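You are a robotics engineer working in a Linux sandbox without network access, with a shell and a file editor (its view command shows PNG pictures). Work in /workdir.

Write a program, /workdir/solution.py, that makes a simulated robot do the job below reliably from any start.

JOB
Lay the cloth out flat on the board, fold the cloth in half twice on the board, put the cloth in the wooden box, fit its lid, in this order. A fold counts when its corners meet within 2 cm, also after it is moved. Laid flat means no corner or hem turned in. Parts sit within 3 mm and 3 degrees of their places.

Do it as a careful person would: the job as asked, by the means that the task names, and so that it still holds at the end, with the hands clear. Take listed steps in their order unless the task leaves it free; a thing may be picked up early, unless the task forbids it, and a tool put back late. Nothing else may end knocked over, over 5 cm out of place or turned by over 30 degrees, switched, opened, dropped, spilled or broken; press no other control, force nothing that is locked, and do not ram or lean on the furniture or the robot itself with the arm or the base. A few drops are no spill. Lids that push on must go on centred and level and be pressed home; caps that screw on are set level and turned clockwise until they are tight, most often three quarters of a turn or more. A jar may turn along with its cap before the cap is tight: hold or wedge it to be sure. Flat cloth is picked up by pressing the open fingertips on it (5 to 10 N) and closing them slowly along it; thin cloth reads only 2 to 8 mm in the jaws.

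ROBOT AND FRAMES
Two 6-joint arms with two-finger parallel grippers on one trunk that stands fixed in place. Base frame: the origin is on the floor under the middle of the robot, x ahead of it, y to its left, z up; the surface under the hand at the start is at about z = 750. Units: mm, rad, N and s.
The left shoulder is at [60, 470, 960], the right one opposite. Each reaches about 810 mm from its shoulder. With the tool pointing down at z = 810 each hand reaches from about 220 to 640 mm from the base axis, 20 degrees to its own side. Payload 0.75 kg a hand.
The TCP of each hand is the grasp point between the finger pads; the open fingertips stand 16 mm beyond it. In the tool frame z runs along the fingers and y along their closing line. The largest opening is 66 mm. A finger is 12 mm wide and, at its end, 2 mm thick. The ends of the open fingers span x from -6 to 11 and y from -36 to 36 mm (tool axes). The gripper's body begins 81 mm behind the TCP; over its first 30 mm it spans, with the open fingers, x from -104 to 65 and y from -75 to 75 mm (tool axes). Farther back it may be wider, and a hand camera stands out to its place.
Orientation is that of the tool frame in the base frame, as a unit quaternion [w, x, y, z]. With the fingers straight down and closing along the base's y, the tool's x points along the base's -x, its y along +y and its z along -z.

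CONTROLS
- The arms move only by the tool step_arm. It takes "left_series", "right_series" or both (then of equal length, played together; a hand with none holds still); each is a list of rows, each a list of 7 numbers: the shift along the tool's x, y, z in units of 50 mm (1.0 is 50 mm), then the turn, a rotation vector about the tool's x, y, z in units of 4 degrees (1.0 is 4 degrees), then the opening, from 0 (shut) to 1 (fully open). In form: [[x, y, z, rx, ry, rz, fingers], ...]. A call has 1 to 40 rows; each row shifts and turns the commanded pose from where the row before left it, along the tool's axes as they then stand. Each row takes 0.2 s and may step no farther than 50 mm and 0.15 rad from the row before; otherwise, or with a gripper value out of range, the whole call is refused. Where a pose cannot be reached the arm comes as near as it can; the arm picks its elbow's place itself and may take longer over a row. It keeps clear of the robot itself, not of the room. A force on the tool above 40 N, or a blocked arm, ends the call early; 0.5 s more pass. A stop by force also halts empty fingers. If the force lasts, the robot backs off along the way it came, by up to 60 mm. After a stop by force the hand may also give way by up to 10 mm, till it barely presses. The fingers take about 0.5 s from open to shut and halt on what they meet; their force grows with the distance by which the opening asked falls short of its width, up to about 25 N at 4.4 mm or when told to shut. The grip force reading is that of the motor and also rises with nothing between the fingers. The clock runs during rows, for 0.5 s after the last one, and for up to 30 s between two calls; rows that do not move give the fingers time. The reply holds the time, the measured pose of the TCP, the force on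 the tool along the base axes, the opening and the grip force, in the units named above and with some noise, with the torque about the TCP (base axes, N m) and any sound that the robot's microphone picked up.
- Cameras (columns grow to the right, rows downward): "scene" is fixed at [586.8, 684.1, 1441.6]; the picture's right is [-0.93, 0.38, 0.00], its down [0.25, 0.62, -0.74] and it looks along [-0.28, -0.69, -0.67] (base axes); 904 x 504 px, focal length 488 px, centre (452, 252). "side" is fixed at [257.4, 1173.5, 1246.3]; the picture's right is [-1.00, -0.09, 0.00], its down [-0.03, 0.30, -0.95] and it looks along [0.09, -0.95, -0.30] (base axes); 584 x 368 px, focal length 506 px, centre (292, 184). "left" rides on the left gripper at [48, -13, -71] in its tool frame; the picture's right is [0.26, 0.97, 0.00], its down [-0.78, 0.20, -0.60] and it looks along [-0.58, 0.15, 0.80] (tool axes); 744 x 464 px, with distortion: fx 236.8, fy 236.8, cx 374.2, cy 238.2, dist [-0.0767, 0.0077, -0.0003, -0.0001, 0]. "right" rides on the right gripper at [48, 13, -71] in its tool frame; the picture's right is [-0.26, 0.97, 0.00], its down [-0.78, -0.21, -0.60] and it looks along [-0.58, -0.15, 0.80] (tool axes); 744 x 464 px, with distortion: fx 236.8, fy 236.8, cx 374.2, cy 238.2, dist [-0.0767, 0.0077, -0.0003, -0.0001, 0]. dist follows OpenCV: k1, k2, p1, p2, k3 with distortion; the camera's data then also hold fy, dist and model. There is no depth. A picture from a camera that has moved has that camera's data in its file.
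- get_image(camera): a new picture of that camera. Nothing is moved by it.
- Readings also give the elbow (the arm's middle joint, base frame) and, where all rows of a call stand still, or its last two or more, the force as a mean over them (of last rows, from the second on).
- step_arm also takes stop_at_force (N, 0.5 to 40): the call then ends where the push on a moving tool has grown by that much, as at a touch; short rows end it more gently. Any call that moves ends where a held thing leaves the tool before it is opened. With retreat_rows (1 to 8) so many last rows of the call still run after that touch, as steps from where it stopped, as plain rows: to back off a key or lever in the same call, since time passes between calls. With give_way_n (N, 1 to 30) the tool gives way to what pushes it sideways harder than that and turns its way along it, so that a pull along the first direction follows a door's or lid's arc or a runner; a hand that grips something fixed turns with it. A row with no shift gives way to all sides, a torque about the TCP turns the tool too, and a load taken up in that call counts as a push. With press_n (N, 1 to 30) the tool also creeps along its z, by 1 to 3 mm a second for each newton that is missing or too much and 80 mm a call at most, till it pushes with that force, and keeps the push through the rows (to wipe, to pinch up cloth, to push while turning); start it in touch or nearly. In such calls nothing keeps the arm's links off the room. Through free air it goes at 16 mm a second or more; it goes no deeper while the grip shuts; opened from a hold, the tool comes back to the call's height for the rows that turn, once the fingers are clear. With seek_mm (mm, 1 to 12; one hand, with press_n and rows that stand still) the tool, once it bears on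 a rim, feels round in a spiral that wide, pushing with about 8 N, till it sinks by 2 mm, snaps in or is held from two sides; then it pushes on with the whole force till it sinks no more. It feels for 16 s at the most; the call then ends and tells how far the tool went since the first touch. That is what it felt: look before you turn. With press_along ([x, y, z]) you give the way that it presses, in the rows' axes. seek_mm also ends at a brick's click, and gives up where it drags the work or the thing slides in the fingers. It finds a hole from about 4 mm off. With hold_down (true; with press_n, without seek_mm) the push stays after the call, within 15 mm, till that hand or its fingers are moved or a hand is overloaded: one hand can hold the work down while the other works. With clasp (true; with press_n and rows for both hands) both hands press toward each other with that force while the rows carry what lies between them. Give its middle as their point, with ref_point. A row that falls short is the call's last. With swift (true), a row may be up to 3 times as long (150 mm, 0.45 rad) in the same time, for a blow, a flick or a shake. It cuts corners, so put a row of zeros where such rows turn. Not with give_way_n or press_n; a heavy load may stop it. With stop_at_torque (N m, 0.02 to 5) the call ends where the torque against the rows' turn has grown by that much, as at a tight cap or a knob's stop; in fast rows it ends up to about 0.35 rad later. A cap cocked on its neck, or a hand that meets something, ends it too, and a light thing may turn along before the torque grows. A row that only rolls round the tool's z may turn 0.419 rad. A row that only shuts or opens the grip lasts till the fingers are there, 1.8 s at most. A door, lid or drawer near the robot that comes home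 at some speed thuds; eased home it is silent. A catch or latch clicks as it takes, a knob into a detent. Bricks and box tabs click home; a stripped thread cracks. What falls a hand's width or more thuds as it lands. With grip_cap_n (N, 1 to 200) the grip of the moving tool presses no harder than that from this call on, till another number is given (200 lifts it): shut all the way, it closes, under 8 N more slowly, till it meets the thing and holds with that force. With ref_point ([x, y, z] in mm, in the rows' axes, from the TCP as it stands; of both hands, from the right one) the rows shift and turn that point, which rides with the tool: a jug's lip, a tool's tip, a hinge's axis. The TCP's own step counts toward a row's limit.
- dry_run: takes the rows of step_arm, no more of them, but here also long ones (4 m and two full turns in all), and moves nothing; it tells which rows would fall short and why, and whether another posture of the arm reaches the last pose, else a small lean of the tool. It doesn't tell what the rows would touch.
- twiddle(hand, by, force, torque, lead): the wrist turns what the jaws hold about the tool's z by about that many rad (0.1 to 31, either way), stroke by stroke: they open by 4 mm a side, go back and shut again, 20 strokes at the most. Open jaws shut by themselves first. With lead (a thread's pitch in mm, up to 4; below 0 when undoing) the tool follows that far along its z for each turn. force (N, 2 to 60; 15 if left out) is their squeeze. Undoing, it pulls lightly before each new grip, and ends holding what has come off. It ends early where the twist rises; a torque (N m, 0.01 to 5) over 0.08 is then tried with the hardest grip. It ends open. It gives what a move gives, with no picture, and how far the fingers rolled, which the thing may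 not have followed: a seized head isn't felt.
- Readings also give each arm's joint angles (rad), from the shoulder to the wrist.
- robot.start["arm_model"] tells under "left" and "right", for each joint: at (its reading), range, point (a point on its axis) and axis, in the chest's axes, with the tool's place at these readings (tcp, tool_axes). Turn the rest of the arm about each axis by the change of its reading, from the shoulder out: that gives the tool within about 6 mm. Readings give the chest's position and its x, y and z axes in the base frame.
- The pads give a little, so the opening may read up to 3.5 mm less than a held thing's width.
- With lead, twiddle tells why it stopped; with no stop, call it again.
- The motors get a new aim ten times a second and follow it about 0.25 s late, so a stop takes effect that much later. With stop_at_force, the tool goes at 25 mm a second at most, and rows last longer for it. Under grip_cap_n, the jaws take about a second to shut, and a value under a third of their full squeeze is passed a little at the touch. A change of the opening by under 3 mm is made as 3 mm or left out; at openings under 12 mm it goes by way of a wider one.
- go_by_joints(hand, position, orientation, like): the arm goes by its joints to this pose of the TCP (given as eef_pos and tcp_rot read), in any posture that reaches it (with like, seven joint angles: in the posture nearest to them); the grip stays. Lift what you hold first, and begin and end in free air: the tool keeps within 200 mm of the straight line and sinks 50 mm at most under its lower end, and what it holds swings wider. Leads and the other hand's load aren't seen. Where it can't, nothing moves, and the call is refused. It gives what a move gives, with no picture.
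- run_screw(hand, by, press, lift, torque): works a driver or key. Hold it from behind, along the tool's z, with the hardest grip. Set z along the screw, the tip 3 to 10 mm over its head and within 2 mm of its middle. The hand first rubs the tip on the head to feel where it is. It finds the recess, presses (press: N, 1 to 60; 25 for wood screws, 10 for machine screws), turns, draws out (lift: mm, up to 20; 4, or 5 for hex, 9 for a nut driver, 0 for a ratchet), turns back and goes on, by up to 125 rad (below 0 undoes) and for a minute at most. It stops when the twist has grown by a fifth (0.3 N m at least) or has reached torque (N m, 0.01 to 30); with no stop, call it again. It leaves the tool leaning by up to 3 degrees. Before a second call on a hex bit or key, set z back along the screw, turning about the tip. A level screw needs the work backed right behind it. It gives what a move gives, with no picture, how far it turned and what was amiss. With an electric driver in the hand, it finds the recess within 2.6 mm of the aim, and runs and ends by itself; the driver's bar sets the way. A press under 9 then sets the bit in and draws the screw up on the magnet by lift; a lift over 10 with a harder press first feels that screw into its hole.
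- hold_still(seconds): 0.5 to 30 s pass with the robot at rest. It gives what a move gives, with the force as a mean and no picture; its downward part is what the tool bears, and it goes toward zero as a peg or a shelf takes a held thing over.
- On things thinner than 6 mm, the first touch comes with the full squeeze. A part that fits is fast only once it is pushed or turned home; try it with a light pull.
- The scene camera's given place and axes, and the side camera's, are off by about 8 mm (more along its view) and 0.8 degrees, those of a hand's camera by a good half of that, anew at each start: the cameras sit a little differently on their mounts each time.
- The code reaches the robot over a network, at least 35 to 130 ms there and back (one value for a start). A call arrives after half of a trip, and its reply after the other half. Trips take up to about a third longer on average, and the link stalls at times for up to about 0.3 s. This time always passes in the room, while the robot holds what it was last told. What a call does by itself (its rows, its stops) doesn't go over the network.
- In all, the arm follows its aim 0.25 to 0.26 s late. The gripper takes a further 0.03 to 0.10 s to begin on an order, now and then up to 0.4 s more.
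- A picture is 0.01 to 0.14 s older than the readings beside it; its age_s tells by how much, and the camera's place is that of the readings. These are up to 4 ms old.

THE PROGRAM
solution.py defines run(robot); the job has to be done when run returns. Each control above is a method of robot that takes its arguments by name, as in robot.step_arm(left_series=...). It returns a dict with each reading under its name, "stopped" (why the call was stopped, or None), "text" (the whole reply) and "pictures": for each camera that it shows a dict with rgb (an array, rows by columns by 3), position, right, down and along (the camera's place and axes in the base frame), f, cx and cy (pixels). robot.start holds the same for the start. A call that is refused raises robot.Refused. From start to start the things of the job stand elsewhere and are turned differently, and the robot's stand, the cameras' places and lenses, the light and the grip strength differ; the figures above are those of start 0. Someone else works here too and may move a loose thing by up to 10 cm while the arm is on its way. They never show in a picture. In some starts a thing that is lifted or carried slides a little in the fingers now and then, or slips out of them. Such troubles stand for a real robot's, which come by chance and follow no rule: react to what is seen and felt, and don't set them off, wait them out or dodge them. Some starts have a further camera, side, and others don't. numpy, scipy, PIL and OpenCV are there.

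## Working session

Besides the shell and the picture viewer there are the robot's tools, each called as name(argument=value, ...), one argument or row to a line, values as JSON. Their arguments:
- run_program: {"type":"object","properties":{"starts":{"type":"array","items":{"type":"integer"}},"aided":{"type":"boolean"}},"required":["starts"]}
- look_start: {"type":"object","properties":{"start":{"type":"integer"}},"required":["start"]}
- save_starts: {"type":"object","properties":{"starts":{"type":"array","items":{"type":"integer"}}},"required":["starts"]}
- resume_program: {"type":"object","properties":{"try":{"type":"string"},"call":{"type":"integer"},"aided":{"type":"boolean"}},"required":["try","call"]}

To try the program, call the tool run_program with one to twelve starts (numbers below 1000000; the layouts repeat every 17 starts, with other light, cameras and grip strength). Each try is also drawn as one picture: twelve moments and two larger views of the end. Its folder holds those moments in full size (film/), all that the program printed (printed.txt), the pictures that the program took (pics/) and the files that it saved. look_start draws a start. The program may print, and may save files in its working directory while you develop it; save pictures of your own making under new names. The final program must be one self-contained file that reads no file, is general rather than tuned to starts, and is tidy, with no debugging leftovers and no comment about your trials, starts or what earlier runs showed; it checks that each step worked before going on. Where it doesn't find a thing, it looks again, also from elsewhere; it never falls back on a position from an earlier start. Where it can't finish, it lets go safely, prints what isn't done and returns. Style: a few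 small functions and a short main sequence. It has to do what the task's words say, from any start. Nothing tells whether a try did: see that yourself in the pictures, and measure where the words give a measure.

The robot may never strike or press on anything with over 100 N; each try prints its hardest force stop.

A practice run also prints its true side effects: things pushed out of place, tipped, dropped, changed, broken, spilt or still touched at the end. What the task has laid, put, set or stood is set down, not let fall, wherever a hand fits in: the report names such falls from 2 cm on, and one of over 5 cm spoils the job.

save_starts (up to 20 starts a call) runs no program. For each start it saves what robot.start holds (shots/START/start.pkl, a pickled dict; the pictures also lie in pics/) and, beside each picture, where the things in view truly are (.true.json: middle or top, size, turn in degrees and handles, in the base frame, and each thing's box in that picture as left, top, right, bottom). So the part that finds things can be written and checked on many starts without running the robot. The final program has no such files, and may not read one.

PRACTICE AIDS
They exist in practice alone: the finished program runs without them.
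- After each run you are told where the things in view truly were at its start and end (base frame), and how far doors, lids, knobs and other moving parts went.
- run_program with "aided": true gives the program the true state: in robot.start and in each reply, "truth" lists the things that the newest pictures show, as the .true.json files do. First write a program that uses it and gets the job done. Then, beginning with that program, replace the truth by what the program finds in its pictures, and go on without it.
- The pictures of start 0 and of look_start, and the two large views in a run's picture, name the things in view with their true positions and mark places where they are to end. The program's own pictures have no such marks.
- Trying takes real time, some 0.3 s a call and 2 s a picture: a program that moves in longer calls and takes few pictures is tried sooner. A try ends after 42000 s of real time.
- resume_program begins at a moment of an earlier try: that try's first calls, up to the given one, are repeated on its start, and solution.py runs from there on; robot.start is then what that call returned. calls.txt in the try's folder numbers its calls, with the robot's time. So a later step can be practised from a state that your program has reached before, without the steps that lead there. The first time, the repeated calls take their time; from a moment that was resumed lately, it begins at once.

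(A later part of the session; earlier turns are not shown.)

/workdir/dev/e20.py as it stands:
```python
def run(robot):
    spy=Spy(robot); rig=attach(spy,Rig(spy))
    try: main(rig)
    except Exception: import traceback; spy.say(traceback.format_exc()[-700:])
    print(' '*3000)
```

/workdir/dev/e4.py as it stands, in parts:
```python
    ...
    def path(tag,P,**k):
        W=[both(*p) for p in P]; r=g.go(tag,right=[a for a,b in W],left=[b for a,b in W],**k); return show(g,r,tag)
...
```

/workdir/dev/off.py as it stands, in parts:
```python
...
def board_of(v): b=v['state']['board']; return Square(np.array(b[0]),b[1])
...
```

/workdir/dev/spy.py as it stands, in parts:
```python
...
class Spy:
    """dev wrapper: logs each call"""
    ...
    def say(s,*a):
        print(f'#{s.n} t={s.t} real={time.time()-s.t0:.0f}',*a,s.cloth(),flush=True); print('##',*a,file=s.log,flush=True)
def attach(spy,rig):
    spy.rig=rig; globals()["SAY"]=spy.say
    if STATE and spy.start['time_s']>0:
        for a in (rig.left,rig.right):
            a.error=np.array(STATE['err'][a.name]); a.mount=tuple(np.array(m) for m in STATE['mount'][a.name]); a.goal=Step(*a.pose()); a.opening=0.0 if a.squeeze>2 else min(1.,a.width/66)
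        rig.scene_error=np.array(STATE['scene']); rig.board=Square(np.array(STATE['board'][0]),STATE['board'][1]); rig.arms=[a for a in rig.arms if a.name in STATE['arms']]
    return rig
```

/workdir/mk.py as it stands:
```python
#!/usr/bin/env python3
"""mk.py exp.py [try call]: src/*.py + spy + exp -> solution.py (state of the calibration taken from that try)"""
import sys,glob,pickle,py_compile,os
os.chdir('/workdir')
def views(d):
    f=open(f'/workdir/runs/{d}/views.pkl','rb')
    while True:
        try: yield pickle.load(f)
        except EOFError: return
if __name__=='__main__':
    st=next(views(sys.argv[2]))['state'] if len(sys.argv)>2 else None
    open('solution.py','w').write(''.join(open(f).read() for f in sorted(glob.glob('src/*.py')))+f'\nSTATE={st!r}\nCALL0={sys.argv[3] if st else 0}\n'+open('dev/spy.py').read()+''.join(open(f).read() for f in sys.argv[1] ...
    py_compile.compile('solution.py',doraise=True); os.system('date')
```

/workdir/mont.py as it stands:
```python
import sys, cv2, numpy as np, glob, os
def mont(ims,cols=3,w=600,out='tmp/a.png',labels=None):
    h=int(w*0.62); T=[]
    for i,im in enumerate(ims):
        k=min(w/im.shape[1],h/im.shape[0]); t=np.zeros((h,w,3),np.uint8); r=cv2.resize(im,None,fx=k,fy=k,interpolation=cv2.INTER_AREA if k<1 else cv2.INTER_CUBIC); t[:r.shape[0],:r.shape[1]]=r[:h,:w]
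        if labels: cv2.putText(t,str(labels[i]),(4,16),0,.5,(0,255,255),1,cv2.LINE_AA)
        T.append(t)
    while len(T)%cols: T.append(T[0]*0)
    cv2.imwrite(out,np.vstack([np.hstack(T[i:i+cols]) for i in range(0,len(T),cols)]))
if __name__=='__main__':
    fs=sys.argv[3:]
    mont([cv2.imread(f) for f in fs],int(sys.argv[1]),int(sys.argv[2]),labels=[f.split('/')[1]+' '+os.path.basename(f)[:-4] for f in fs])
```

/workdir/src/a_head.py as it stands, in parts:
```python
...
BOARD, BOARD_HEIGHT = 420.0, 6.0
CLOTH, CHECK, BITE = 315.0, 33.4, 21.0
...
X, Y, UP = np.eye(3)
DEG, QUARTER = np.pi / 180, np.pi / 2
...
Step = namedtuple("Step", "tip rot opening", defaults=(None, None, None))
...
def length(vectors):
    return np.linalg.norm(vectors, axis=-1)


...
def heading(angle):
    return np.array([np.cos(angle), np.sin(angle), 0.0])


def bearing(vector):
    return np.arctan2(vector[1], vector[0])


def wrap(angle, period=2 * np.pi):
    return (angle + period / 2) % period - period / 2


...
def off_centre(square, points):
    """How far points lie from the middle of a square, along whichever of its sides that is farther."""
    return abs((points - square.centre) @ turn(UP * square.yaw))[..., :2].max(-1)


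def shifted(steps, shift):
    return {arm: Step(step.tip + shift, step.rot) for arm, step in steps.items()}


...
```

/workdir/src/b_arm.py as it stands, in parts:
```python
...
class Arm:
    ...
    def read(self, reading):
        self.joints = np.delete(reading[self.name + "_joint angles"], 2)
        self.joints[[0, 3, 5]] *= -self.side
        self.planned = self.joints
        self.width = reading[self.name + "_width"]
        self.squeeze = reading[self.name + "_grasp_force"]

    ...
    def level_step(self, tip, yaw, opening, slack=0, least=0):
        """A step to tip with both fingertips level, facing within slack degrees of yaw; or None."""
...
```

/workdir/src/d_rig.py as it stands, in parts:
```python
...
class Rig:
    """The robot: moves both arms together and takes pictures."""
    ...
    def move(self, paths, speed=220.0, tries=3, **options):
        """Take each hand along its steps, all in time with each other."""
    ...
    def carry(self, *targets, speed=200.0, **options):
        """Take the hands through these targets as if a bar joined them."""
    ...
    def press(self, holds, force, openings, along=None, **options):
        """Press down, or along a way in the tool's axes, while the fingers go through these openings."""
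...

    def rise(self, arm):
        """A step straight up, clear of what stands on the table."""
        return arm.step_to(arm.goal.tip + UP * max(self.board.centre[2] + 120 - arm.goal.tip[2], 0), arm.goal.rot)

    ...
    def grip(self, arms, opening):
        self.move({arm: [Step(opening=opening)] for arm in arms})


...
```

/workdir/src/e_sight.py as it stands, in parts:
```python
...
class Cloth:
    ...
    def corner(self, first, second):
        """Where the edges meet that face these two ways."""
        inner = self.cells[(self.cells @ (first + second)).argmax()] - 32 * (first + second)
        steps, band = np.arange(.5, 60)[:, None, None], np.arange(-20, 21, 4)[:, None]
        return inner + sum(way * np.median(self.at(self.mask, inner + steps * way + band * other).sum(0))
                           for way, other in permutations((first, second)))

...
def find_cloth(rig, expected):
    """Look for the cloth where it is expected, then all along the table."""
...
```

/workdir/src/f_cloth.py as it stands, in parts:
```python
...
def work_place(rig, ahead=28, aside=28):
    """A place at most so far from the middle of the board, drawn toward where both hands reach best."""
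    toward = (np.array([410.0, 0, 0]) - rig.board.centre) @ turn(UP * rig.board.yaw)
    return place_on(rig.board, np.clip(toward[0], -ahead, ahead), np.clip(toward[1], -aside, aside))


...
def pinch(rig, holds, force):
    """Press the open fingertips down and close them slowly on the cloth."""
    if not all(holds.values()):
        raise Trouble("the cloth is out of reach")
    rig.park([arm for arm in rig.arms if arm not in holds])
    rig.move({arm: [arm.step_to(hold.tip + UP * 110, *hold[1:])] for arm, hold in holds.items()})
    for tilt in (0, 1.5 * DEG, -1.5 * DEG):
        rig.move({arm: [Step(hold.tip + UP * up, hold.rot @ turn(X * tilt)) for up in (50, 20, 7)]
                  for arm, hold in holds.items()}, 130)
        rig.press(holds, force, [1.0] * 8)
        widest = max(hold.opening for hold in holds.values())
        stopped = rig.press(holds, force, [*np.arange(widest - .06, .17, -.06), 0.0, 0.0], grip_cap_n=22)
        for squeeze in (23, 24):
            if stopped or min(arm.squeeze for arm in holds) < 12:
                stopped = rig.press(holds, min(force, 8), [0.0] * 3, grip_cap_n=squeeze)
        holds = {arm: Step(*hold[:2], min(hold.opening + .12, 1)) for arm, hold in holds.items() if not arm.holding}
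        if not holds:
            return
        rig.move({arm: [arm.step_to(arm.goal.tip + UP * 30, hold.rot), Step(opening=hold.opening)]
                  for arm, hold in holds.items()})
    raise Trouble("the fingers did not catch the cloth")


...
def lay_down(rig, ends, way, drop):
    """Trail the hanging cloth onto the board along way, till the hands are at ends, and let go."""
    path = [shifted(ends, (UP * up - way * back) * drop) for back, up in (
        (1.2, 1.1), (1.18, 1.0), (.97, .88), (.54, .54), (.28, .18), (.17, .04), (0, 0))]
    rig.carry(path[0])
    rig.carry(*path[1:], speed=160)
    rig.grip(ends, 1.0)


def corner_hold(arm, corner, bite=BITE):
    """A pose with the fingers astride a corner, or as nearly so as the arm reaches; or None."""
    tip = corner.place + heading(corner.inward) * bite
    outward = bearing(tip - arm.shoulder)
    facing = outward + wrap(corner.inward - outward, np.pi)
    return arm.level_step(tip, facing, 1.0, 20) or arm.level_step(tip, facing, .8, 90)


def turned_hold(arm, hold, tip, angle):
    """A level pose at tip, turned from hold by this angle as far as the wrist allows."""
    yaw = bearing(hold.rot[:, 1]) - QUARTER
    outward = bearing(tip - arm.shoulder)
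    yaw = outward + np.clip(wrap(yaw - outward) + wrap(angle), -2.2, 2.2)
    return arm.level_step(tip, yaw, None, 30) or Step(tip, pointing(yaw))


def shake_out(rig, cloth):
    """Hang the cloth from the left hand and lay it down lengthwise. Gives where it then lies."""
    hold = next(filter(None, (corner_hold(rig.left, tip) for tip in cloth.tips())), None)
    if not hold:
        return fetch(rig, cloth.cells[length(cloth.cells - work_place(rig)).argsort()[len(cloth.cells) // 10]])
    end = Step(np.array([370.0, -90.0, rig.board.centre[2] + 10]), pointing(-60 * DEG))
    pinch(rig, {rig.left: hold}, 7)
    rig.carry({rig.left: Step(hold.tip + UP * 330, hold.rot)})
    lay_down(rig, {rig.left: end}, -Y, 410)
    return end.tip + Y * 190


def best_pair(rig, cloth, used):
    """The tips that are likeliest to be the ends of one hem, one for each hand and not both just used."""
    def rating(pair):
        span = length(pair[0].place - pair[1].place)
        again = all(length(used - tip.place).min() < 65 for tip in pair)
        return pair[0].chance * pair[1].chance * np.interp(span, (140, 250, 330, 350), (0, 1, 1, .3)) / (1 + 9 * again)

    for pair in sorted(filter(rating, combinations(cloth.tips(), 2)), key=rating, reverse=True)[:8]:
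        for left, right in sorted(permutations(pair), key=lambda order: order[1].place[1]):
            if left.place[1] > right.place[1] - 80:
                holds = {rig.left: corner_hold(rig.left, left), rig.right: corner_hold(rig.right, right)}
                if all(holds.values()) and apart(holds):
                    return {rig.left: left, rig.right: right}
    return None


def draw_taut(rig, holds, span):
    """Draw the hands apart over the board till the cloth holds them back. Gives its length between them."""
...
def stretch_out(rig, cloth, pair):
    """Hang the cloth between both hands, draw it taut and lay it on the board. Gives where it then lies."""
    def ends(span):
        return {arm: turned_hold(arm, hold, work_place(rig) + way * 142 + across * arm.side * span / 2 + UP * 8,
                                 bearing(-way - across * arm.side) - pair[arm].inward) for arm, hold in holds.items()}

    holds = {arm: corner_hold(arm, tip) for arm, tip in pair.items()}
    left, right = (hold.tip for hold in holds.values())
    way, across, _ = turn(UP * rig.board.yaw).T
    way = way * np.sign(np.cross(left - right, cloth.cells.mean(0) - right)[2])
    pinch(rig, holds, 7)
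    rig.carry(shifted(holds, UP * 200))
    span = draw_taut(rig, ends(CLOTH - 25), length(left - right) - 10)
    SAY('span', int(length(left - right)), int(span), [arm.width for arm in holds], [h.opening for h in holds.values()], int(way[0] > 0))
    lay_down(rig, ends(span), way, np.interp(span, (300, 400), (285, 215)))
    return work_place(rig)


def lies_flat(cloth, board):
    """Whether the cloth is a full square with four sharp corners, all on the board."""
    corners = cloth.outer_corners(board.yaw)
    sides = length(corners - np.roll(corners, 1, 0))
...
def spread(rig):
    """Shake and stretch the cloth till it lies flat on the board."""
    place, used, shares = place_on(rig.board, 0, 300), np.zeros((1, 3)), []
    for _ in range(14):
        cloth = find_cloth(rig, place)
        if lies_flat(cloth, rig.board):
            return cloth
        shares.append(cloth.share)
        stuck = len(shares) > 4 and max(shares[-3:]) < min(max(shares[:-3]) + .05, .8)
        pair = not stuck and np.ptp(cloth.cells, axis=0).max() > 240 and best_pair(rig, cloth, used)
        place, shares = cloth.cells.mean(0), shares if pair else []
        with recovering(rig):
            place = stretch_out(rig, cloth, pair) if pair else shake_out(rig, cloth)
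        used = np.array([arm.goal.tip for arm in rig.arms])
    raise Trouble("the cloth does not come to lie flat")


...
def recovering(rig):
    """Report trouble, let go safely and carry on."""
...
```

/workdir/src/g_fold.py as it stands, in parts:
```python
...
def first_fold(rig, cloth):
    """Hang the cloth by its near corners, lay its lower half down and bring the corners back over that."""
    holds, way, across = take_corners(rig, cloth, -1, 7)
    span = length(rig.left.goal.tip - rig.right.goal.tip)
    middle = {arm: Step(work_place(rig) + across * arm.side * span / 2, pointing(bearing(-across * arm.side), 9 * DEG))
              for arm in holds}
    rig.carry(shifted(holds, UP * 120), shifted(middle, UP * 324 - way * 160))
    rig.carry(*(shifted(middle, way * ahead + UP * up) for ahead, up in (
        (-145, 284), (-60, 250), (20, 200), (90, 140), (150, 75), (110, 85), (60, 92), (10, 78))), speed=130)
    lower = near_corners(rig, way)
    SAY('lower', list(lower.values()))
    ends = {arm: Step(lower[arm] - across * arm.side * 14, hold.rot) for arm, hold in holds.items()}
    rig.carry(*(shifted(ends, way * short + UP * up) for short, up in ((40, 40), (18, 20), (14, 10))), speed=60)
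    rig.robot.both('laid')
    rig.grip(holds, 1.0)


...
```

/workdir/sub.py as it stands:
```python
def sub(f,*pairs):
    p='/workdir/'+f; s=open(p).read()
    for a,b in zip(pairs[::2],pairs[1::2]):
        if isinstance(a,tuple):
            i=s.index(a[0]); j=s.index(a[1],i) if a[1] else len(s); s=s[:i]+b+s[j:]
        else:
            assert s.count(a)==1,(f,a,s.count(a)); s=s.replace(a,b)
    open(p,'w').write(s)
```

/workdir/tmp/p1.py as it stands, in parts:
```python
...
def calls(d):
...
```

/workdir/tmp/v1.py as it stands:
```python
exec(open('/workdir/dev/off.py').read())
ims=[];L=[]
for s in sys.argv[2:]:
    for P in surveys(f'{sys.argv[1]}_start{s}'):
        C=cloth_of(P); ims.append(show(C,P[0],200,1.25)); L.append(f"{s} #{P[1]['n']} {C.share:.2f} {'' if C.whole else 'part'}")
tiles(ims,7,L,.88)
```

View /workdir/tmp/a.png

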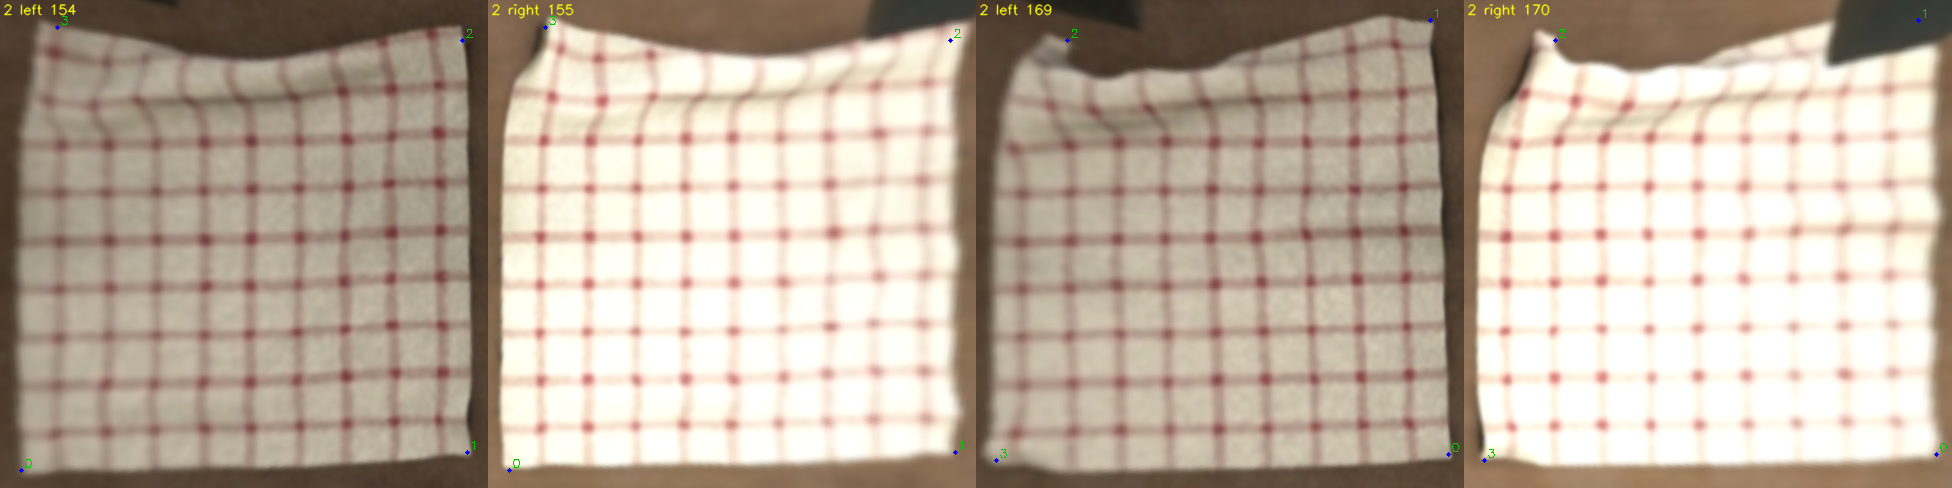

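```bash
cd /workdir && python - <<'E'
from sub import sub
sub('src/f_cloth.py',"way = way * np.sign(np.cross(left - right, cloth.cells.mean(0) - right)[2])","way = way * np.sign(np.cross(left - right, cloth.cells.mean(0) - right)[2]) * P['flip']",
"span / 2 + UP * 8,","span / 2 + UP * P['up'],","bearing(-way - across * arm.side) - pair","bearing(-way * P['diag'] - across * arm.side) - pair",
"holds = {arm: corner_hold(arm, tip) for arm, tip in pair.items()}","holds = {arm: corner_hold(arm, tip, P['bite']) for arm, tip in pair.items()}",
"        return pair[0].chance * pair[1].chance * np.interp(span, (140, 250, 330, 350), (0, 1, 1, .3)) / (1 + 9 * again)",
"""        handy = np.interp(span, (140, 250, 330, 350), (0, 1, 1, .3)) * (3 + abs(pair[0].place - pair[1].place)[1] / span)
        return pair[0].chance * pair[1].chance * handy / (1 + 9 * again)""")
E
cat > dev/e22.py <<'E'
P={}
def run(robot):
    spy=Spy(robot); rig=attach(spy,Rig(spy))
    try:
        rig.grip(rig.arms,1.0); used=np.zeros((1,3))
        for v in ((-1,22,1,18),(-1,22,0,18),(1,32,1,18),(1,32,0,18),(-1,22,1,14),(1,32,1,14)):
            P.update(zip(('flip','up','diag','bite'),v))
            cloth=find_cloth(rig,rig.board.centre); lies_flat(cloth,rig.board); pair=best_pair(rig,cloth,used); print(v,[t.place[:2] for t in pair.values()])
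            with recovering(rig): stretch_out(rig,cloth,pair)
            used=np.array([a.goal.tip for a in rig.arms])
        cloth=find_cloth(rig,rig.board.centre); lies_flat(cloth,rig.board)
    except Exception: import traceback; spy.say(traceback.format_exc()[-700:])
    print(' '*3000)
E
./mk.py dev/e22.py 016_start2 127
cat > tmp/z1.py <<'E'
exec(open('/workdir/dev/off.py').read())
sys.path.insert(0,'/workdir/tmp'); from p1 import calls
for d in sorted(glob.glob(f'runs/045_*')):
    C=calls(d); B=board_of(next(mk.views(d[5:]))); o=d[9:]
    for h,sy in (('l',470),('r',-470)):
        R=[(c['h'][h]['p'],C[i+1]['h'][h]['p'],C[i-1]['h'][h]['p']) for i,c in enumerate(C) if 'pinch/press' in c['head'] and 'pinch/press' not in C[i-1]['head'] and h in c['h'] and h in C[i+1]['h']]
        R=np.array(R); p=R[:,0]; z=p[:,2]-B.centre[2]+6*(off_centre(B,p)>210); rel=p[:,:2]-(60,sy); rad=length(rel); u=rel/rad[:,None]
        A=np.c_[np.ones(len(p)),(p[:,0]-400)/100,p[:,1]/100]; w=np.linalg.lstsq(A,z,rcond=None)[0]
        dr=((R[:,1]-R[:,2])[:,:2]*u).sum(1); o+=f" | {h} z={z.mean():.1f} slope{w[1:]} sd {(z-A@w).std():.1f} drift {dr.mean():.1f}+-{dr.std():.1f}"
    print(o)
E
python tmp/z1.py
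```

```text
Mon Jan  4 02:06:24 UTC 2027
start0 | l z=1.6 slope[-0.4 -0. ] sd 0.9 drift 2.0+-1.9 | r z=2.3 slope[0.4 0.1] sd 0.8 drift 1.6+-1.3
start1 | l z=4.1 slope[ 1.  -0.9] sd 1.2 drift 4.8+-4.0 | r z=3.1 slope[-1.5  0.7] sd 1.2 drift 4.3+-3.6
start11 | l z=2.6 slope[2.2 0.5] sd 0.5 drift 0.6+-1.3 | r z=2.0 slope[-1.3  1.4] sd 0.8 drift 7.5+-6.4
start13 | l z=2.3 slope[-1.1  0.1] sd 1.2 drift 3.1+-3.8 | r z=2.4 slope[-0.7 -0.1] sd 1.0 drift 1.5+-1.9
start16 | l z=2.3 slope[-0.9  0.3] sd 1.3 drift 3.7+-3.1 | r z=-0.2 slope[-0.2 -0.5] sd 0.8 drift 1.7+-2.3
start2 | l z=2.0 slope[-0.4  0. ] sd 1.8 drift 3.9+-3.4 | r z=3.1 slope[-0.8  0.1] sd 1.3 drift 3.0+-2.1
start3 | l z=4.8 slope[1.6 0.3] sd 1.3 drift 4.6+-3.4 | r z=-3.2 slope[-1.5  0.1] sd 1.5 drift 2.7+-2.9
start5 | l z=1.8 slope[-1.4  1.6] sd 0.2 drift 1.4+-1.8 | r z=4.9 slope[-3.3 -0.2] sd 0.5 drift 4.4+-2.4
start6 | l z=0.4 slope[1.2 1.5] sd 0.6 drift 2.2+-2.9 | r z=-5.0 slope[ 0.8 -0.9] sd 1.8 drift 3.2+-3.5
start7 | l z=1.7 slope[ 0.1 -1.3] sd 1.6 drift 3.0+-2.4 | r z=0.2 slope[-0.1 -0.6] sd 0.4 drift 2.7+-0.8
start8 | l z=2.4 slope[-2.  -0.3] sd 1.7 drift 4.4+-3.4 | r z=4.1 slope[-0.9  0.2] sd 0.8 drift 6.0+-2.8
start9 | l z=3.6 slope[0.9 0.1] sd 1.4 drift 3.2+-4.8 | r z=-2.6 slope[0.8 0.9] sd 1.2 drift 1.4+-3.0
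```

resume_program(
  try="016_start2",
  call=127,
  aided=true,
)

```text
start 2: the program ran to its end; ended at 533 s after 146 calls; force stops 0; side effects: none; picture: runs/048_start2/film.png
truly, at the start (base frame, mm): cloth middle [427.0, 351.0, 755.0], its own corners [[405.0, 417.0, 734.0], [342.0, 364.0, 741.0], [535.0, 308.0, 734.0], [442.0, 409.0, 734.0]], 22% lying open; board top [421.0, -32.0, 739.0], turned -91.0 degrees; cloth box top [324.0, -381.0, 739.0], turned -91.0 degrees; wooden lid middle [600.0, -383.0, 755.0], turned -117.0 degrees; wooden box middle [324.0, -381.0, 755.0], turned -91.0 degrees
truly, at the end (base frame, mm): cloth middle [396.0, -22.0, 743.0], its own corners [[547.0, -180.0, 749.0], [240.0, -150.0, 740.0], [268.0, 136.0, 743.0], [535.0, 133.0, 758.0]], 90% lying open; board top [421.0, -32.0, 739.0], turned -91.0 degrees; cloth box top [324.0, -381.0, 739.0], turned -91.0 degrees; wooden lid middle [600.0, -383.0, 755.0], turned -117.0 degrees; wooden box middle [324.0, -381.0, 755.0], turned -91.0 degrees
```

```bash
cd /workdir && ./pp 048_start2; python tmp/v1.py 048 2
```

```text
#135 t=243.0 flat? 0.98 [314. 312. 306. 308] 4.3 200 [0.97,0.93,0.92,0.91] [[270,-159,740],[573,-147,741],[570,165,740],[261,153,742]] o0.98 ^749.0
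(-1,22,1,18) [([262.6,154.3]),([ 270.6,-155.7])]
#146 t=265.0 span 282 270 [1.5,1.9] [1,1] 1 [[421,-158,1088],[410,-164,804],[414,140,789],[412,145,1072]] o0.11 ^1091.0
#152 t=277.4 flat? 0.87 [298. 280. 283. 310] 10.7 185 [0.95,0.94,0.9,0.81,0.03] [[595,-155,747],[291,-160,740],[334,143,745],[572,155,758]] o0.86 ^773.0
(-1,22,0,18) [([332.6,140.3]),([ 290.6,-157.7])]
#165 t=299.0 span 269 295 [1.1,0.8] [1,1] 1 [[422,-152,785],[402,-161,1078],[403,163,1071],[430,162,809]] o0.11 ^1087.0
#171 t=311.4 flat? 0.93 [304. 292. 315. 297] 6.8 192 [0.93,0.93,0.91,0.69] [[301,-155,740],[575,-160,756],[592,147,759],[325,163,740]] o0.92 ^759.0
(1,32,1,18) [([310.6,162.3]),([ 288.6,-149.7])]
#192 t=353.4 span 287 279 [1.5,2.3] [1,1] 0 [[393,-157,1072],[459,-147,822],[394,146,808],[402,140,1054]] o0.11 ^1085.0
#198 t=367.3 flat? 0.88 [314. 276. 302. 284] 7.0 182 [0.98,0.91,0.88,0.71] [[260,-166,740],[529,-163,756],[530,148,753],[287,142,740]] o0.86 ^756.0
(1,32,0,18) [([532.6,148.3]),([ 532.6,-161.7])]
#212 t=392.3 span 283 280 [2.3,1.9] [1,1] 1 [[413,-136,789],[401,-161,1092],[403,159,1085],[404,165,837]] o0.11 ^1092.0
#218 t=408.7 flat? 0.95 [305. 307. 314. 298] 5.3 203 [0.99,0.95,0.93,0.81] [[299,-140,740],[578,-164,752],[606,142,748],[302,172,740]] o0.94 ^756.0
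(-1,22,1,14) [([298.6,178.3]),([ 286.6,-137.7])]
#241 t=464.1 span 297 284 [0.8,2.3] [1,1] 1 [[408,-158,1068],[422,-165,827],[417,119,792],[405,148,1075]] o0.11 ^1083.0
#247 t=476.6 flat? 0.81 [296. 266. 309. 262] 7.9 171 [0.92,0.87,0.77,0.75] [[547,-170,744],[322,-190,740],[311,124,740],[542,136,744]] o0.83 ^762.0
(1,32,1,14) [([304.6,126.3]),([ 324.6,-185.7])]
#267 t=518.4 span 290 269 [1.9,2.3] [1,1] 0 [[481,-147,797],[398,-154,1074],[399,144,1070],[419,140,789]] o0.13 ^1082.0
#273 t=532.8 flat? 0.92 [315. 277. 290. 311] 8.3 180 [0.99,0.9,0.9,0.65] [[547,-180,749],[240,-150,740],[268,136,743],[535,133,758]] o0.9 ^767.0
```

View /workdir/tmp/a.png

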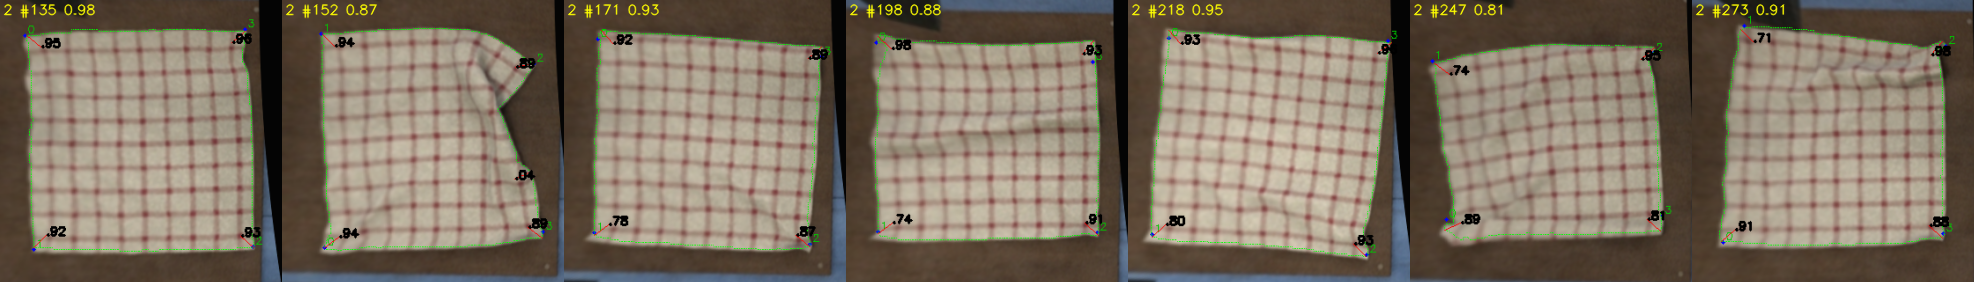

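```bash
cd /workdir; awk '/^def lay_down/,/^def (pair_rating|shake_out)/' runs/016_start2/solution.py; awk '/^def stretch_out/,/^STATE/' runs/016_start2/solution.py | head -30; for s in 0 1 2 3 5 6 7 8 9 11 13 16; do echo $s $(grep -h 'share\|TROU' runs/016_start$s/printed.txt | sed -e 's/.*TROU.*/T/' -e 's/.*open=0//; s/ top.*//'); done
```

```text
def lay_down(rig, ends, way, drop):
    """Trail the hanging cloth onto the board along way, till the hands are at ends."""
    def shifted(back, up):
        return {arm: Step(end.tip - way * back * drop + UP * up * drop, end.rot) for arm, end in ends.items()}

    rig.carry(shifted(1.25, 1.15))
    rig.carry(*(shifted(*point) for point in ((1.18, 1.0), (.8, .86), (.45, .66), (.15, .36), (0, 0))), speed=160)


def shake_out(rig, corners):
def stretch_out(rig, cloth, holds):
    """Hang the cloth between both hands, draw it taut and lay it on the board. Gives where it then lies."""
    left, right = (hold.tip for hold in holds.values())
    swing = wrap(rig.board.yaw + QUARTER - bearing(left - right))
    way = heading(rig.board.yaw) * np.sign(np.cross(left - right, cloth.cells.mean(0) - right)[2])
    yaws = {arm: bearing(hold.rot[:, 1]) - QUARTER + swing for arm, hold in holds.items()}
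    across, place = heading(rig.board.yaw + QUARTER), work_place(rig)
    pinch(rig, holds, .55)
    rig.carry({arm: Step(hold.tip + UP * 150, hold.rot) for arm, hold in holds.items()},
              {arm: Step(place + across * arm.side * (length(left - right) / 2 - 5) + UP * 320,
                         pointing(rig.board.yaw - arm.side * QUARTER, 12 * DEG)) for arm in holds})
    rig.press(holds, 2, [0.0] * 3, along=turn(Y * 12 * DEG) @ X)
    span = min(length(rig.left.goal.tip - rig.right.goal.tip) - 6, 380)
    rig.robot.say('span', int(length(left - right)), int(span), [arm.width for arm in holds])
    ends = {arm: place + way * 115 + across * arm.side * span / 2 + UP * 10 for arm in holds}
    ends = {arm: arm.level_step(tip, yaws[arm], 40) or Step(tip, pointing(yaws[arm])) for arm, tip in ends.items()}
    lay_down(rig, ends, way, min(CLOTH ** 2 / (span + 50) - 42, 280))
    rig.robot.say('laid')
    rig.press(holds, 3, np.linspace(.2, .56, 4), slide=way * 22)
    return place



STATE=None
0 .23 .29 .32 T .33 .34 .55
1 .26 .53 T .54 .41 .78 .92 T
2 .22 .35 .44 .96 .99 .93
3 .25 .3 .39 T .4 T .4 T .4 T
5 .24 .29 .36 .91 .96 .97
6 .23 .34 .55 T .46 T .33 .55 T
7 .25 .25 .46 .87 .98 T .97
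8 .23 T .24 .25 .38 .9 T .67
9 .29 .34 .36 T .3 T .31 T .3
11 .25 .21 T .23 .23 .33 T .24
13 .24 .38 .76 .97 .89 T .84
16 .28 .35 .31 .29 .55 .86
```

```bash
cd /workdir && python - <<'E'
from sub import sub
sub('src/f_cloth.py'," * P['flip']","","UP * P['up'],","UP * 8,","-way * P['diag']","-way",
"""    rig.carry(*path[1:], speed=160)
    rig.grip(ends, 1.0)
""","""    rig.carry(*path[1:], speed=160)
""","""ends, and let go.""","ends.",
"""-Y, 410)
""","""-Y, 410)
    rig.grip([rig.left], 1.0)
""",
('def corner_hold','def turned_hold'),'''def corner_hold(arm, corner, bite=BITE, facing=None, opening=1.0):
    """A pose with the fingers astride a corner, or as nearly so as the arm reaches; or None."""
    tip = corner.place + heading(corner.inward) * bite
    outward = bearing(tip - arm.shoulder)
    facing = outward + wrap((corner.inward if facing is None else facing) - outward, np.pi)
    return arm.level_step(tip, facing, opening, 20) or arm.level_step(tip, facing, min(opening, .8), 90)


def pair_holds(pair):
    left, right = pair.values()
    hem = bearing(left.place - right.place)
    kind = {'a': (35, hem, .58), 'd': (35, hem, .58), 'b': (35, hem + QUARTER, .58), 'c': (20, hem + QUARTER, .7), 'A': ()}[P['v']]
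    return {arm: corner_hold(arm, tip, *kind) for arm, tip in pair.items()}


''',"holds = {rig.left: corner_hold(rig.left, left), rig.right: corner_hold(rig.right, right)}","holds = pair_holds({rig.left: left, rig.right: right})",
"holds = {arm: corner_hold(arm, tip, P['bite']) for arm, tip in pair.items()}","holds = pair_holds(pair)",
"""    span = draw_taut(rig, ends(CLOTH - 25), length(left - right) - 10)
""","""    span = length(rig.left.goal.tip - rig.right.goal.tip)
    if not (P['v'] != 'A' and length(pair[rig.left].place - pair[rig.right].place) > 290):
        span = draw_taut(rig, ends(CLOTH - 25), span - 10)
    else:
        span = pinched - 2
        rig.carry({arm: Step(work_place(rig) + Y * arm.side * span / 2 + UP * 330, hold.rot) for arm, hold in ends(span).items()})
""","""    pinch(rig, holds, 7)
    rig.carry(shifted(holds, UP * 200))""","""    pinch(rig, holds, 7)
    pinched = length(rig.left.goal.tip - rig.right.goal.tip)
    rig.carry(shifted({arm: arm.goal for arm in holds}, UP * 200))""",
"way * 142 +","way * (142 if P['v'] in 'Ac' else 133 if P['v'] == 'd' else 118) +",
"[h.opening for h in holds.values()], int(way[0] > 0))","P['v'] + 'so'[int(abs(left - right)[1] > abs(left - right)[0])], int(way[0] > 0))",
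"""(285, 215)))
""","""(285, 215)))
    if P['v'] in 'ab':
        rig.press(holds, 3, [0.0] * 4)
        rig.move({arm: [Step(arm.goal.tip + (way * 22 if P['v'] == 'a' else way * 15 + across * arm.side * 20), arm.goal.rot, .58)] for arm in holds}, 30, press_n=3)
    else:
        rig.grip(holds, 1.0)
""",
"""        if lies_flat(cloth, rig.board):
            return cloth
""","""        lies_flat(cloth, rig.board)
        P['v'] = 'abcd'[np.random.randint(4)] if cloth.share > .78 else 'A'
""","for _ in range(14):","for _ in range(15):",
"(3 + abs(pair[0].place - pair[1].place)[1] / span)","(3 + P['s'] * abs(pair[0].place - pair[1].place)[1] / span)",
"""        shares.append(""","""        P['s'] = np.random.choice([-1, 1])
        shares.append(""",
"""        widest = max(""","""        rig.feel_board(holds)
        widest = max(""")
sub('src/d_rig.py','    def rise(self','''    def feel_board(self, arms):
        """Correct the height of hands whose fingertips are pressed on the board."""
        for arm in arms:
            if off_centre(self.board, arm.goal.tip) < BOARD / 2 - 20:
                arm.error[8] += np.clip(self.board.centre[2] + 1.5 - arm.goal.tip[2], -5, 5) / 2

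    def rise(self''')
E
sed -i '1i P={}' dev/e20.py; ./mk.py dev/e20.py
python - <<'E'
from sub import sub
sub('pf',"m=re.search(r'span (\\d+) (\\d+) \\[(.*?)\\] \\[(.*?)\\] (\\d)',l); o.append(''.join('A' if float(x)>.9 else 'i' for x in m.group(4).split(','))","m=re.search(r'span (\\d+) (\\d+) \\[(.*?)\\] (\\S+) (\\d)',l); o.append(m.group(4)","not l.startswith(('#',' '))","not l.startswith(('#',' ','<run','the cloth does not come'))")
E
```

```text
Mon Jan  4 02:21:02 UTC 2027
```

run_program(
  starts=[0,1,2,3,5,6,7,8,9,11,13,16],
  aided=true,
)

```text
start 0: the program ran to its end; ended at 653 s after 279 calls; force stops 0; side effects: none; picture: runs/049_start0/film.png
truly, at the start (base frame, mm): cloth middle [456.0, 279.0, 765.0], its own corners [[426.0, 346.0, 745.0], [372.0, 281.0, 751.0], [552.0, 269.0, 745.0], [464.0, 349.0, 746.0]], 23% lying open; board top [398.0, -69.0, 750.0], turned -91.0 degrees; cloth box top [301.0, -417.0, 750.0], turned -91.0 degrees; wooden lid middle [562.0, -417.0, 766.0], turned -73.0 degrees; wooden box middle [301.0, -417.0, 767.0], turned -91.0 degrees
truly, at the end (base frame, mm): cloth middle [407.0, -34.0, 753.0], its own corners [[559.0, 124.0, 751.0], [301.0, 93.0, 751.0], [298.0, -191.0, 754.0], [549.0, -180.0, 771.0]], 90% lying open; board top [398.0, -69.0, 750.0], turned -91.0 degrees; cloth box top [301.0, -417.0, 750.0], turned -91.0 degrees; wooden lid middle [562.0, -417.0, 766.0], turned -73.0 degrees; wooden box middle [301.0, -417.0, 767.0], turned -91.0 degrees

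start 1: the program ran to its end; ended at 577 s after 267 calls; force stops 0; side effects: paste cloth is still touched; picture: runs/049_start1/film.png
truly, at the start (base frame, mm): cloth middle [465.0, 190.0, 755.0], its own corners [[426.0, 253.0, 739.0], [370.0, 185.0, 748.0], [577.0, 173.0, 739.0], [466.0, 266.0, 740.0]], 26% lying open; board top [434.0, -149.0, 744.0], turned -91.0 degrees; cloth box top [337.0, -497.0, 744.0], turned -91.0 degrees; wooden lid middle [604.0, -496.0, 760.0], turned 99.0 degrees; wooden box middle [337.0, -497.0, 760.0], turned -91.0 degrees
truly, at the end (base frame, mm): cloth middle [405.0, -112.0, 746.0], its own corners [[264.0, -279.0, 745.0], [561.0, -250.0, 745.0], [553.0, 27.0, 749.0], [250.0, 31.0, 751.0]], 95% lying open; board top [434.0, -149.0, 744.0], turned -91.0 degrees; cloth box top [337.0, -497.0, 744.0], turned -91.0 degrees; wooden lid middle [604.0, -496.0, 760.0], turned 99.0 degrees; sage jar middle [795.0, -312.0, 785.0], turned -89.0 degrees; laurel jar middle [806.0, -187.0, 776.0], turned -92.0 degrees; juniper jar middle [816.0, -3.0, 785.0], turned -103.0 degrees; myrrh jar middle [803.0, 99.0, 776.0], turned -111.0 degrees; benzoin jar middle [822.0, -88.0, 793.0], turned -74.0 degrees; cassia jar middle [813.0, -400.0, 793.0], turned -110.0 degrees; wooden box middle [337.0, -497.0, 760.0], turned -91.0 degrees; clove jar middle [806.0, 193.0, 793.0], turned -96.0 degrees; orris jar middle [811.0, -498.0, 776.0], turned -103.0 degrees; sandal jar middle [826.0, 279.0, 785.0], turned -91.0 degrees

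start 2: the program ran to its end; ended at 628 s after 301 calls; force stops 0; side effects: none; picture: runs/049_start2/film.png
truly, at the start (base frame, mm): cloth middle [427.0, 351.0, 755.0], its own corners [[405.0, 417.0, 734.0], [342.0, 364.0, 741.0], [535.0, 308.0, 734.0], [442.0, 409.0, 734.0]], 22% lying open; board top [421.0, -32.0, 739.0], turned -91.0 degrees; cloth box top [324.0, -381.0, 739.0], turned -91.0 degrees; wooden lid middle [600.0, -383.0, 755.0], turned -117.0 degrees; wooden box middle [324.0, -381.0, 755.0], turned -91.0 degrees
truly, at the end (base frame, mm): cloth middle [389.0, -4.0, 743.0], its own corners [[550.0, 137.0, 740.0], [293.0, 127.0, 740.0], [329.0, -142.0, 740.0], [512.0, -157.0, 743.0]], 80% lying open; board top [421.0, -32.0, 739.0], turned -91.0 degrees; cloth box top [324.0, -381.0, 739.0], turned -91.0 degrees; wooden lid middle [600.0, -383.0, 755.0], turned -117.0 degrees; wooden box middle [324.0, -381.0, 755.0], turned -91.0 degrees

start 3: the program ran to its end; ended at 685 s after 321 calls; force stops 0; side effects: none; picture: runs/049_start3/film.png
truly, at the start (base frame, mm): cloth middle [487.0, 199.0, 766.0], its own corners [[453.0, 255.0, 745.0], [396.0, 208.0, 755.0], [607.0, 171.0, 745.0], [484.0, 267.0, 747.0]], 25% lying open; board top [454.0, -141.0, 750.0], turned -91.0 degrees; cloth box top [360.0, -490.0, 750.0], turned -91.0 degrees; wooden lid middle [607.0, -522.0, 766.0], turned 91.0 degrees; wooden box middle [360.0, -490.0, 767.0], turned -91.0 degrees
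truly, at the end (base frame, mm): cloth middle [431.0, -103.0, 753.0], its own corners [[277.0, -260.0, 751.0], [588.0, -250.0, 751.0], [591.0, 21.0, 751.0], [288.0, -8.0, 751.0]], 88% lying open; board top [454.0, -141.0, 750.0], turned -91.0 degrees; cloth box top [360.0, -490.0, 750.0], turned -91.0 degrees; wooden lid middle [607.0, -522.0, 766.0], turned 91.0 degrees; sage jar middle [817.0, -301.0, 791.0], turned -88.0 degrees; laurel jar middle [826.0, -175.0, 782.0], turned -91.0 degrees; juniper jar middle [834.0, 9.0, 791.0], turned -102.0 degrees; myrrh jar middle [821.0, 110.0, 782.0], turned -110.0 degrees; benzoin jar middle [841.0, -77.0, 799.0], turned -73.0 degrees; cassia jar middle [835.0, -388.0, 799.0], turned -110.0 degrees; clove jar middle [822.0, 205.0, 799.0], turned -96.0 degrees; wooden box middle [360.0, -490.0, 767.0], turned -91.0 degrees; orris jar middle [834.0, -487.0, 782.0], turned -103.0 degrees; sandal jar middle [841.0, 290.0, 791.0], turned -90.0 degrees; vetiver jar middle [833.0, -583.0, 791.0], turned -112.0 degrees

start 5: the program ran to its end; ended at 594 s after 272 calls; force stops 0; side effects: paste cloth is still touched; picture: runs/049_start5/film.png
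truly, at the start (base frame, mm): cloth middle [425.0, 282.0, 755.0], its own corners [[371.0, 321.0, 740.0], [341.0, 250.0, 742.0], [534.0, 302.0, 740.0], [398.0, 356.0, 741.0]], 24% lying open; board top [431.0, -74.0, 745.0], turned -85.0 degrees; cloth box top [370.0, -430.0, 745.0], turned -85.0 degrees; wooden lid middle [656.0, -426.0, 761.0], turned 100.0 degrees; wooden box middle [370.0, -430.0, 761.0], turned -85.0 degrees
truly, at the end (base frame, mm): cloth middle [399.0, -56.0, 748.0], its own corners [[549.0, -187.0, 768.0], [257.0, -204.0, 748.0], [256.0, 78.0, 760.0], [529.0, 63.0, 746.0]], 85% lying open; board top [431.0, -74.0, 745.0], turned -85.0 degrees; cloth box top [370.0, -430.0, 745.0], turned -85.0 degrees; wooden lid middle [656.0, -426.0, 761.0], turned 100.0 degrees; wooden box middle [370.0, -430.0, 761.0], turned -85.0 degrees

start 6: the program ran to its end; ended at 611 s after 267 calls; force stops 0; side effects: none; picture: runs/049_start6/film.png
truly, at the start (base frame, mm): cloth middle [356.0, 301.0, 768.0], its own corners [[333.0, 369.0, 747.0], [271.0, 315.0, 758.0], [458.0, 265.0, 748.0], [373.0, 369.0, 750.0]], 23% lying open; board top [438.0, -94.0, 752.0], turned -84.0 degrees; cloth box top [384.0, -452.0, 752.0], turned -84.0 degrees; wooden lid middle [663.0, -409.0, 768.0], turned -90.0 degrees; wooden box middle [384.0, -452.0, 769.0], turned -84.0 degrees
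truly, at the end (base frame, mm): cloth middle [400.0, -72.0, 755.0], its own corners [[261.0, -208.0, 770.0], [239.0, 67.0, 754.0], [544.0, 88.0, 757.0], [525.0, -195.0, 753.0]], 91% lying open; board top [438.0, -94.0, 752.0], turned -84.0 degrees; cloth box top [384.0, -452.0, 752.0], turned -84.0 degrees; wooden lid middle [663.0, -409.0, 768.0], turned -90.0 degrees; wooden box middle [384.0, -452.0, 769.0], turned -84.0 degrees

start 7: the program ran to its end; ended at 609 s after 274 calls; force stops 0; side effects: paste cloth is still touched; picture: runs/049_start7/film.png
truly, at the start (base frame, mm): cloth middle [321.0, 296.0, 769.0], its own corners [[306.0, 359.0, 750.0], [242.0, 328.0, 757.0], [417.0, 240.0, 752.0], [363.0, 367.0, 752.0]], 25% lying open; board top [369.0, -66.0, 756.0], turned -90.0 degrees; cloth box top [282.0, -415.0, 755.0], turned -90.0 degrees; wooden lid middle [532.0, -469.0, 771.0], turned 93.0 degrees; wooden box middle [282.0, -415.0, 772.0], turned -90.0 degrees
truly, at the end (base frame, mm): cloth middle [379.0, -36.0, 761.0], its own corners [[527.0, -175.0, 763.0], [239.0, -164.0, 756.0], [273.0, 114.0, 756.0], [515.0, -1.0, 783.0]], 67% lying open; board top [369.0, -66.0, 756.0], turned -90.0 degrees; cloth box top [282.0, -415.0, 755.0], turned -90.0 degrees; wooden lid middle [532.0, -469.0, 771.0], turned 93.0 degrees; wooden box middle [282.0, -415.0, 772.0], turned -90.0 degrees

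start 8: the program ran to its end; ended at 684 s after 323 calls; force stops 0; side effects: paste cloth is still touched; picture: runs/049_start8/film.png
truly, at the start (base frame, mm): cloth middle [284.0, 316.0, 748.0], its own corners [[249.0, 375.0, 731.0], [190.0, 322.0, 741.0], [388.0, 297.0, 731.0], [300.0, 395.0, 731.0]], 23% lying open; board top [380.0, -14.0, 736.0], turned -86.0 degrees; cloth box top [314.0, -369.0, 736.0], turned -86.0 degrees; wooden lid middle [559.0, -381.0, 752.0], turned 7.0 degrees; wooden box middle [314.0, -369.0, 753.0], turned -86.0 degrees
truly, at the end (base frame, mm): cloth middle [319.0, -44.0, 745.0], its own corners [[343.0, -92.0, 741.0], [340.0, -84.0, 737.0], [227.0, 141.0, 760.0], [482.0, 1.0, 737.0]], 45% lying open; board top [380.0, -14.0, 736.0], turned -86.0 degrees; cloth box top [314.0, -369.0, 736.0], turned -86.0 degrees; wooden lid middle [559.0, -381.0, 752.0], turned 7.0 degrees; wooden box middle [314.0, -369.0, 753.0], turned -86.0 degrees

start 9: the program ran to its end; ended at 623 s after 284 calls; force stops 0; side effects: paste cloth is still touched; picture: runs/049_start9/film.png
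truly, at the start (base frame, mm): cloth middle [389.0, 301.0, 766.0], its own corners [[349.0, 350.0, 752.0], [296.0, 307.0, 751.0], [491.0, 280.0, 749.0], [386.0, 388.0, 749.0]], 29% lying open; board top [394.0, -67.0, 754.0], turned -89.0 degrees; cloth box top [312.0, -419.0, 754.0], turned -89.0 degrees; wooden lid middle [577.0, -407.0, 770.0], turned 165.0 degrees; wooden box middle [312.0, -419.0, 770.0], turned -89.0 degrees
truly, at the end (base frame, mm): cloth middle [430.0, -41.0, 757.0], its own corners [[286.0, -200.0, 769.0], [303.0, 92.0, 761.0], [545.0, 119.0, 758.0], [574.0, -176.0, 755.0]], 86% lying open; board top [394.0, -67.0, 754.0], turned -89.0 degrees; cloth box top [312.0, -419.0, 754.0], turned -89.0 degrees; wooden lid middle [577.0, -407.0, 770.0], turned 165.0 degrees; sage jar middle [762.0, -214.0, 795.0], turned -86.0 degrees; juniper jar middle [769.0, 95.0, 795.0], turned -100.0 degrees; laurel jar middle [767.0, -88.0, 786.0], turned -89.0 degrees; myrrh jar middle [752.0, 196.0, 786.0], turned -109.0 degrees; benzoin jar middle [779.0, 11.0, 803.0], turned -71.0 degrees; cassia jar middle [783.0, -301.0, 803.0], turned -108.0 degrees; clove jar middle [750.0, 291.0, 803.0], turned -94.0 degrees; orris jar middle [785.0, -400.0, 786.0], turned -101.0 degrees; wooden box middle [312.0, -419.0, 770.0], turned -89.0 degrees; sandal jar middle [767.0, 377.0, 795.0], turned -88.0 degrees; vetiver jar middle [787.0, -496.0, 795.0], turned -110.0 degrees

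start 11: the program ran to its end; ended at 709 s after 300 calls; force stops 0; side effects: paste cloth is still touched; picture: runs/049_start11/film.png
truly, at the start (base frame, mm): cloth middle [427.0, 307.0, 763.0], its own corners [[422.0, 394.0, 749.0], [361.0, 345.0, 761.0], [510.0, 234.0, 749.0], [477.0, 372.0, 751.0]], 25% lying open; board top [431.0, -74.0, 754.0], turned -92.0 degrees; cloth box top [329.0, -421.0, 754.0], turned -92.0 degrees; wooden lid middle [579.0, -428.0, 770.0], turned -96.0 degrees; wooden box middle [329.0, -421.0, 770.0], turned -92.0 degrees; sage jar middle [790.0, -243.0, 795.0], turned -90.0 degrees; cassia jar middle [806.0, -330.0, 803.0], turned -111.0 degrees; orris jar middle [802.0, -429.0, 786.0], turned -104.0 degrees
truly, at the end (base frame, mm): cloth middle [402.0, -39.0, 761.0], its own corners [[253.0, 79.0, 755.0], [296.0, -143.0, 777.0], [467.0, -188.0, 758.0], [500.0, 73.0, 763.0]], 66% lying open; board top [431.0, -74.0, 754.0], turned -92.0 degrees; cloth box top [329.0, -421.0, 754.0], turned -92.0 degrees; wooden lid middle [579.0, -428.0, 770.0], turned -96.0 degrees; wooden box middle [329.0, -421.0, 770.0], turned -92.0 degrees

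start 13: the program ran to its end; ended at 646 s after 302 calls; force stops 0; side effects: paste cloth is still touched; picture: runs/049_start13/film.png
truly, at the start (base frame, mm): cloth middle [390.0, 260.0, 756.0], its own corners [[355.0, 322.0, 738.0], [307.0, 257.0, 745.0], [493.0, 251.0, 738.0], [411.0, 340.0, 740.0]], 24% lying open; board top [402.0, -98.0, 744.0], turned -87.0 degrees; cloth box top [328.0, -451.0, 743.0], turned -87.0 degrees; wooden lid middle [594.0, -451.0, 759.0], turned -84.0 degrees; wooden box middle [328.0, -451.0, 760.0], turned -87.0 degrees
truly, at the end (base frame, mm): cloth middle [374.0, -42.0, 752.0], its own corners [[521.0, 40.0, 744.0], [263.0, 15.0, 747.0], [264.0, -188.0, 761.0], [515.0, -97.0, 744.0]], 52% lying open; board top [402.0, -98.0, 744.0], turned -87.0 degrees; cloth box top [328.0, -451.0, 743.0], turned -87.0 degrees; wooden lid middle [594.0, -451.0, 759.0], turned -84.0 degrees; wooden box middle [328.0, -451.0, 760.0], turned -87.0 degrees

start 16: the program ran to its end; ended at 265 s after 139 calls; force stops 2, the hardest at 52 N; side effects: paste cloth is still touched; picture: runs/049_start16/film.png
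truly, at the start (base frame, mm): cloth middle [297.0, 347.0, 752.0], its own corners [[270.0, 459.0, 736.0], [210.0, 374.0, 743.0], [396.0, 288.0, 736.0], [329.0, 430.0, 736.0]], 28% lying open; board top [384.0, -1.0, 741.0], turned -84.0 degrees; cloth box top [331.0, -359.0, 741.0], turned -84.0 degrees; wooden lid middle [613.0, -424.0, 757.0], turned -168.0 degrees; wooden box middle [331.0, -359.0, 757.0], turned -84.0 degrees
truly, at the end (base frame, mm): cloth middle [393.0, -71.0, 867.0], its own corners [[353.0, -273.0, 894.0], [392.0, -93.0, 776.0], [346.0, 169.0, 877.0], [365.0, -78.0, 742.0]], 13% lying open; board top [384.0, -1.0, 741.0], turned -84.0 degrees; cloth box top [334.0, -309.0, 744.0], turned -34.0 degrees; wooden lid middle [617.0, -423.0, 757.0], turned -169.0 degrees; wooden box middle [334.0, -309.0, 761.0], turned -34.0 degrees; juniper jar middle [744.0, 192.0, 782.0], turned -96.0 degrees; myrrh jar middle [719.0, 291.0, 773.0], turned -104.0 degrees; benzoin jar middle [761.0, 108.0, 790.0], turned -66.0 degrees; sage jar middle [763.0, -117.0, 782.0], turned -81.0 degrees; cassia jar middle [791.0, -202.0, 790.0], turned -103.0 degrees; clove jar middle [709.0, 385.0, 790.0], turned -89.0 degrees; laurel jar middle [757.0, 8.0, 773.0], turned -84.0 degrees; orris jar middle [802.0, -300.0, 773.0], turned -96.0 degrees
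```

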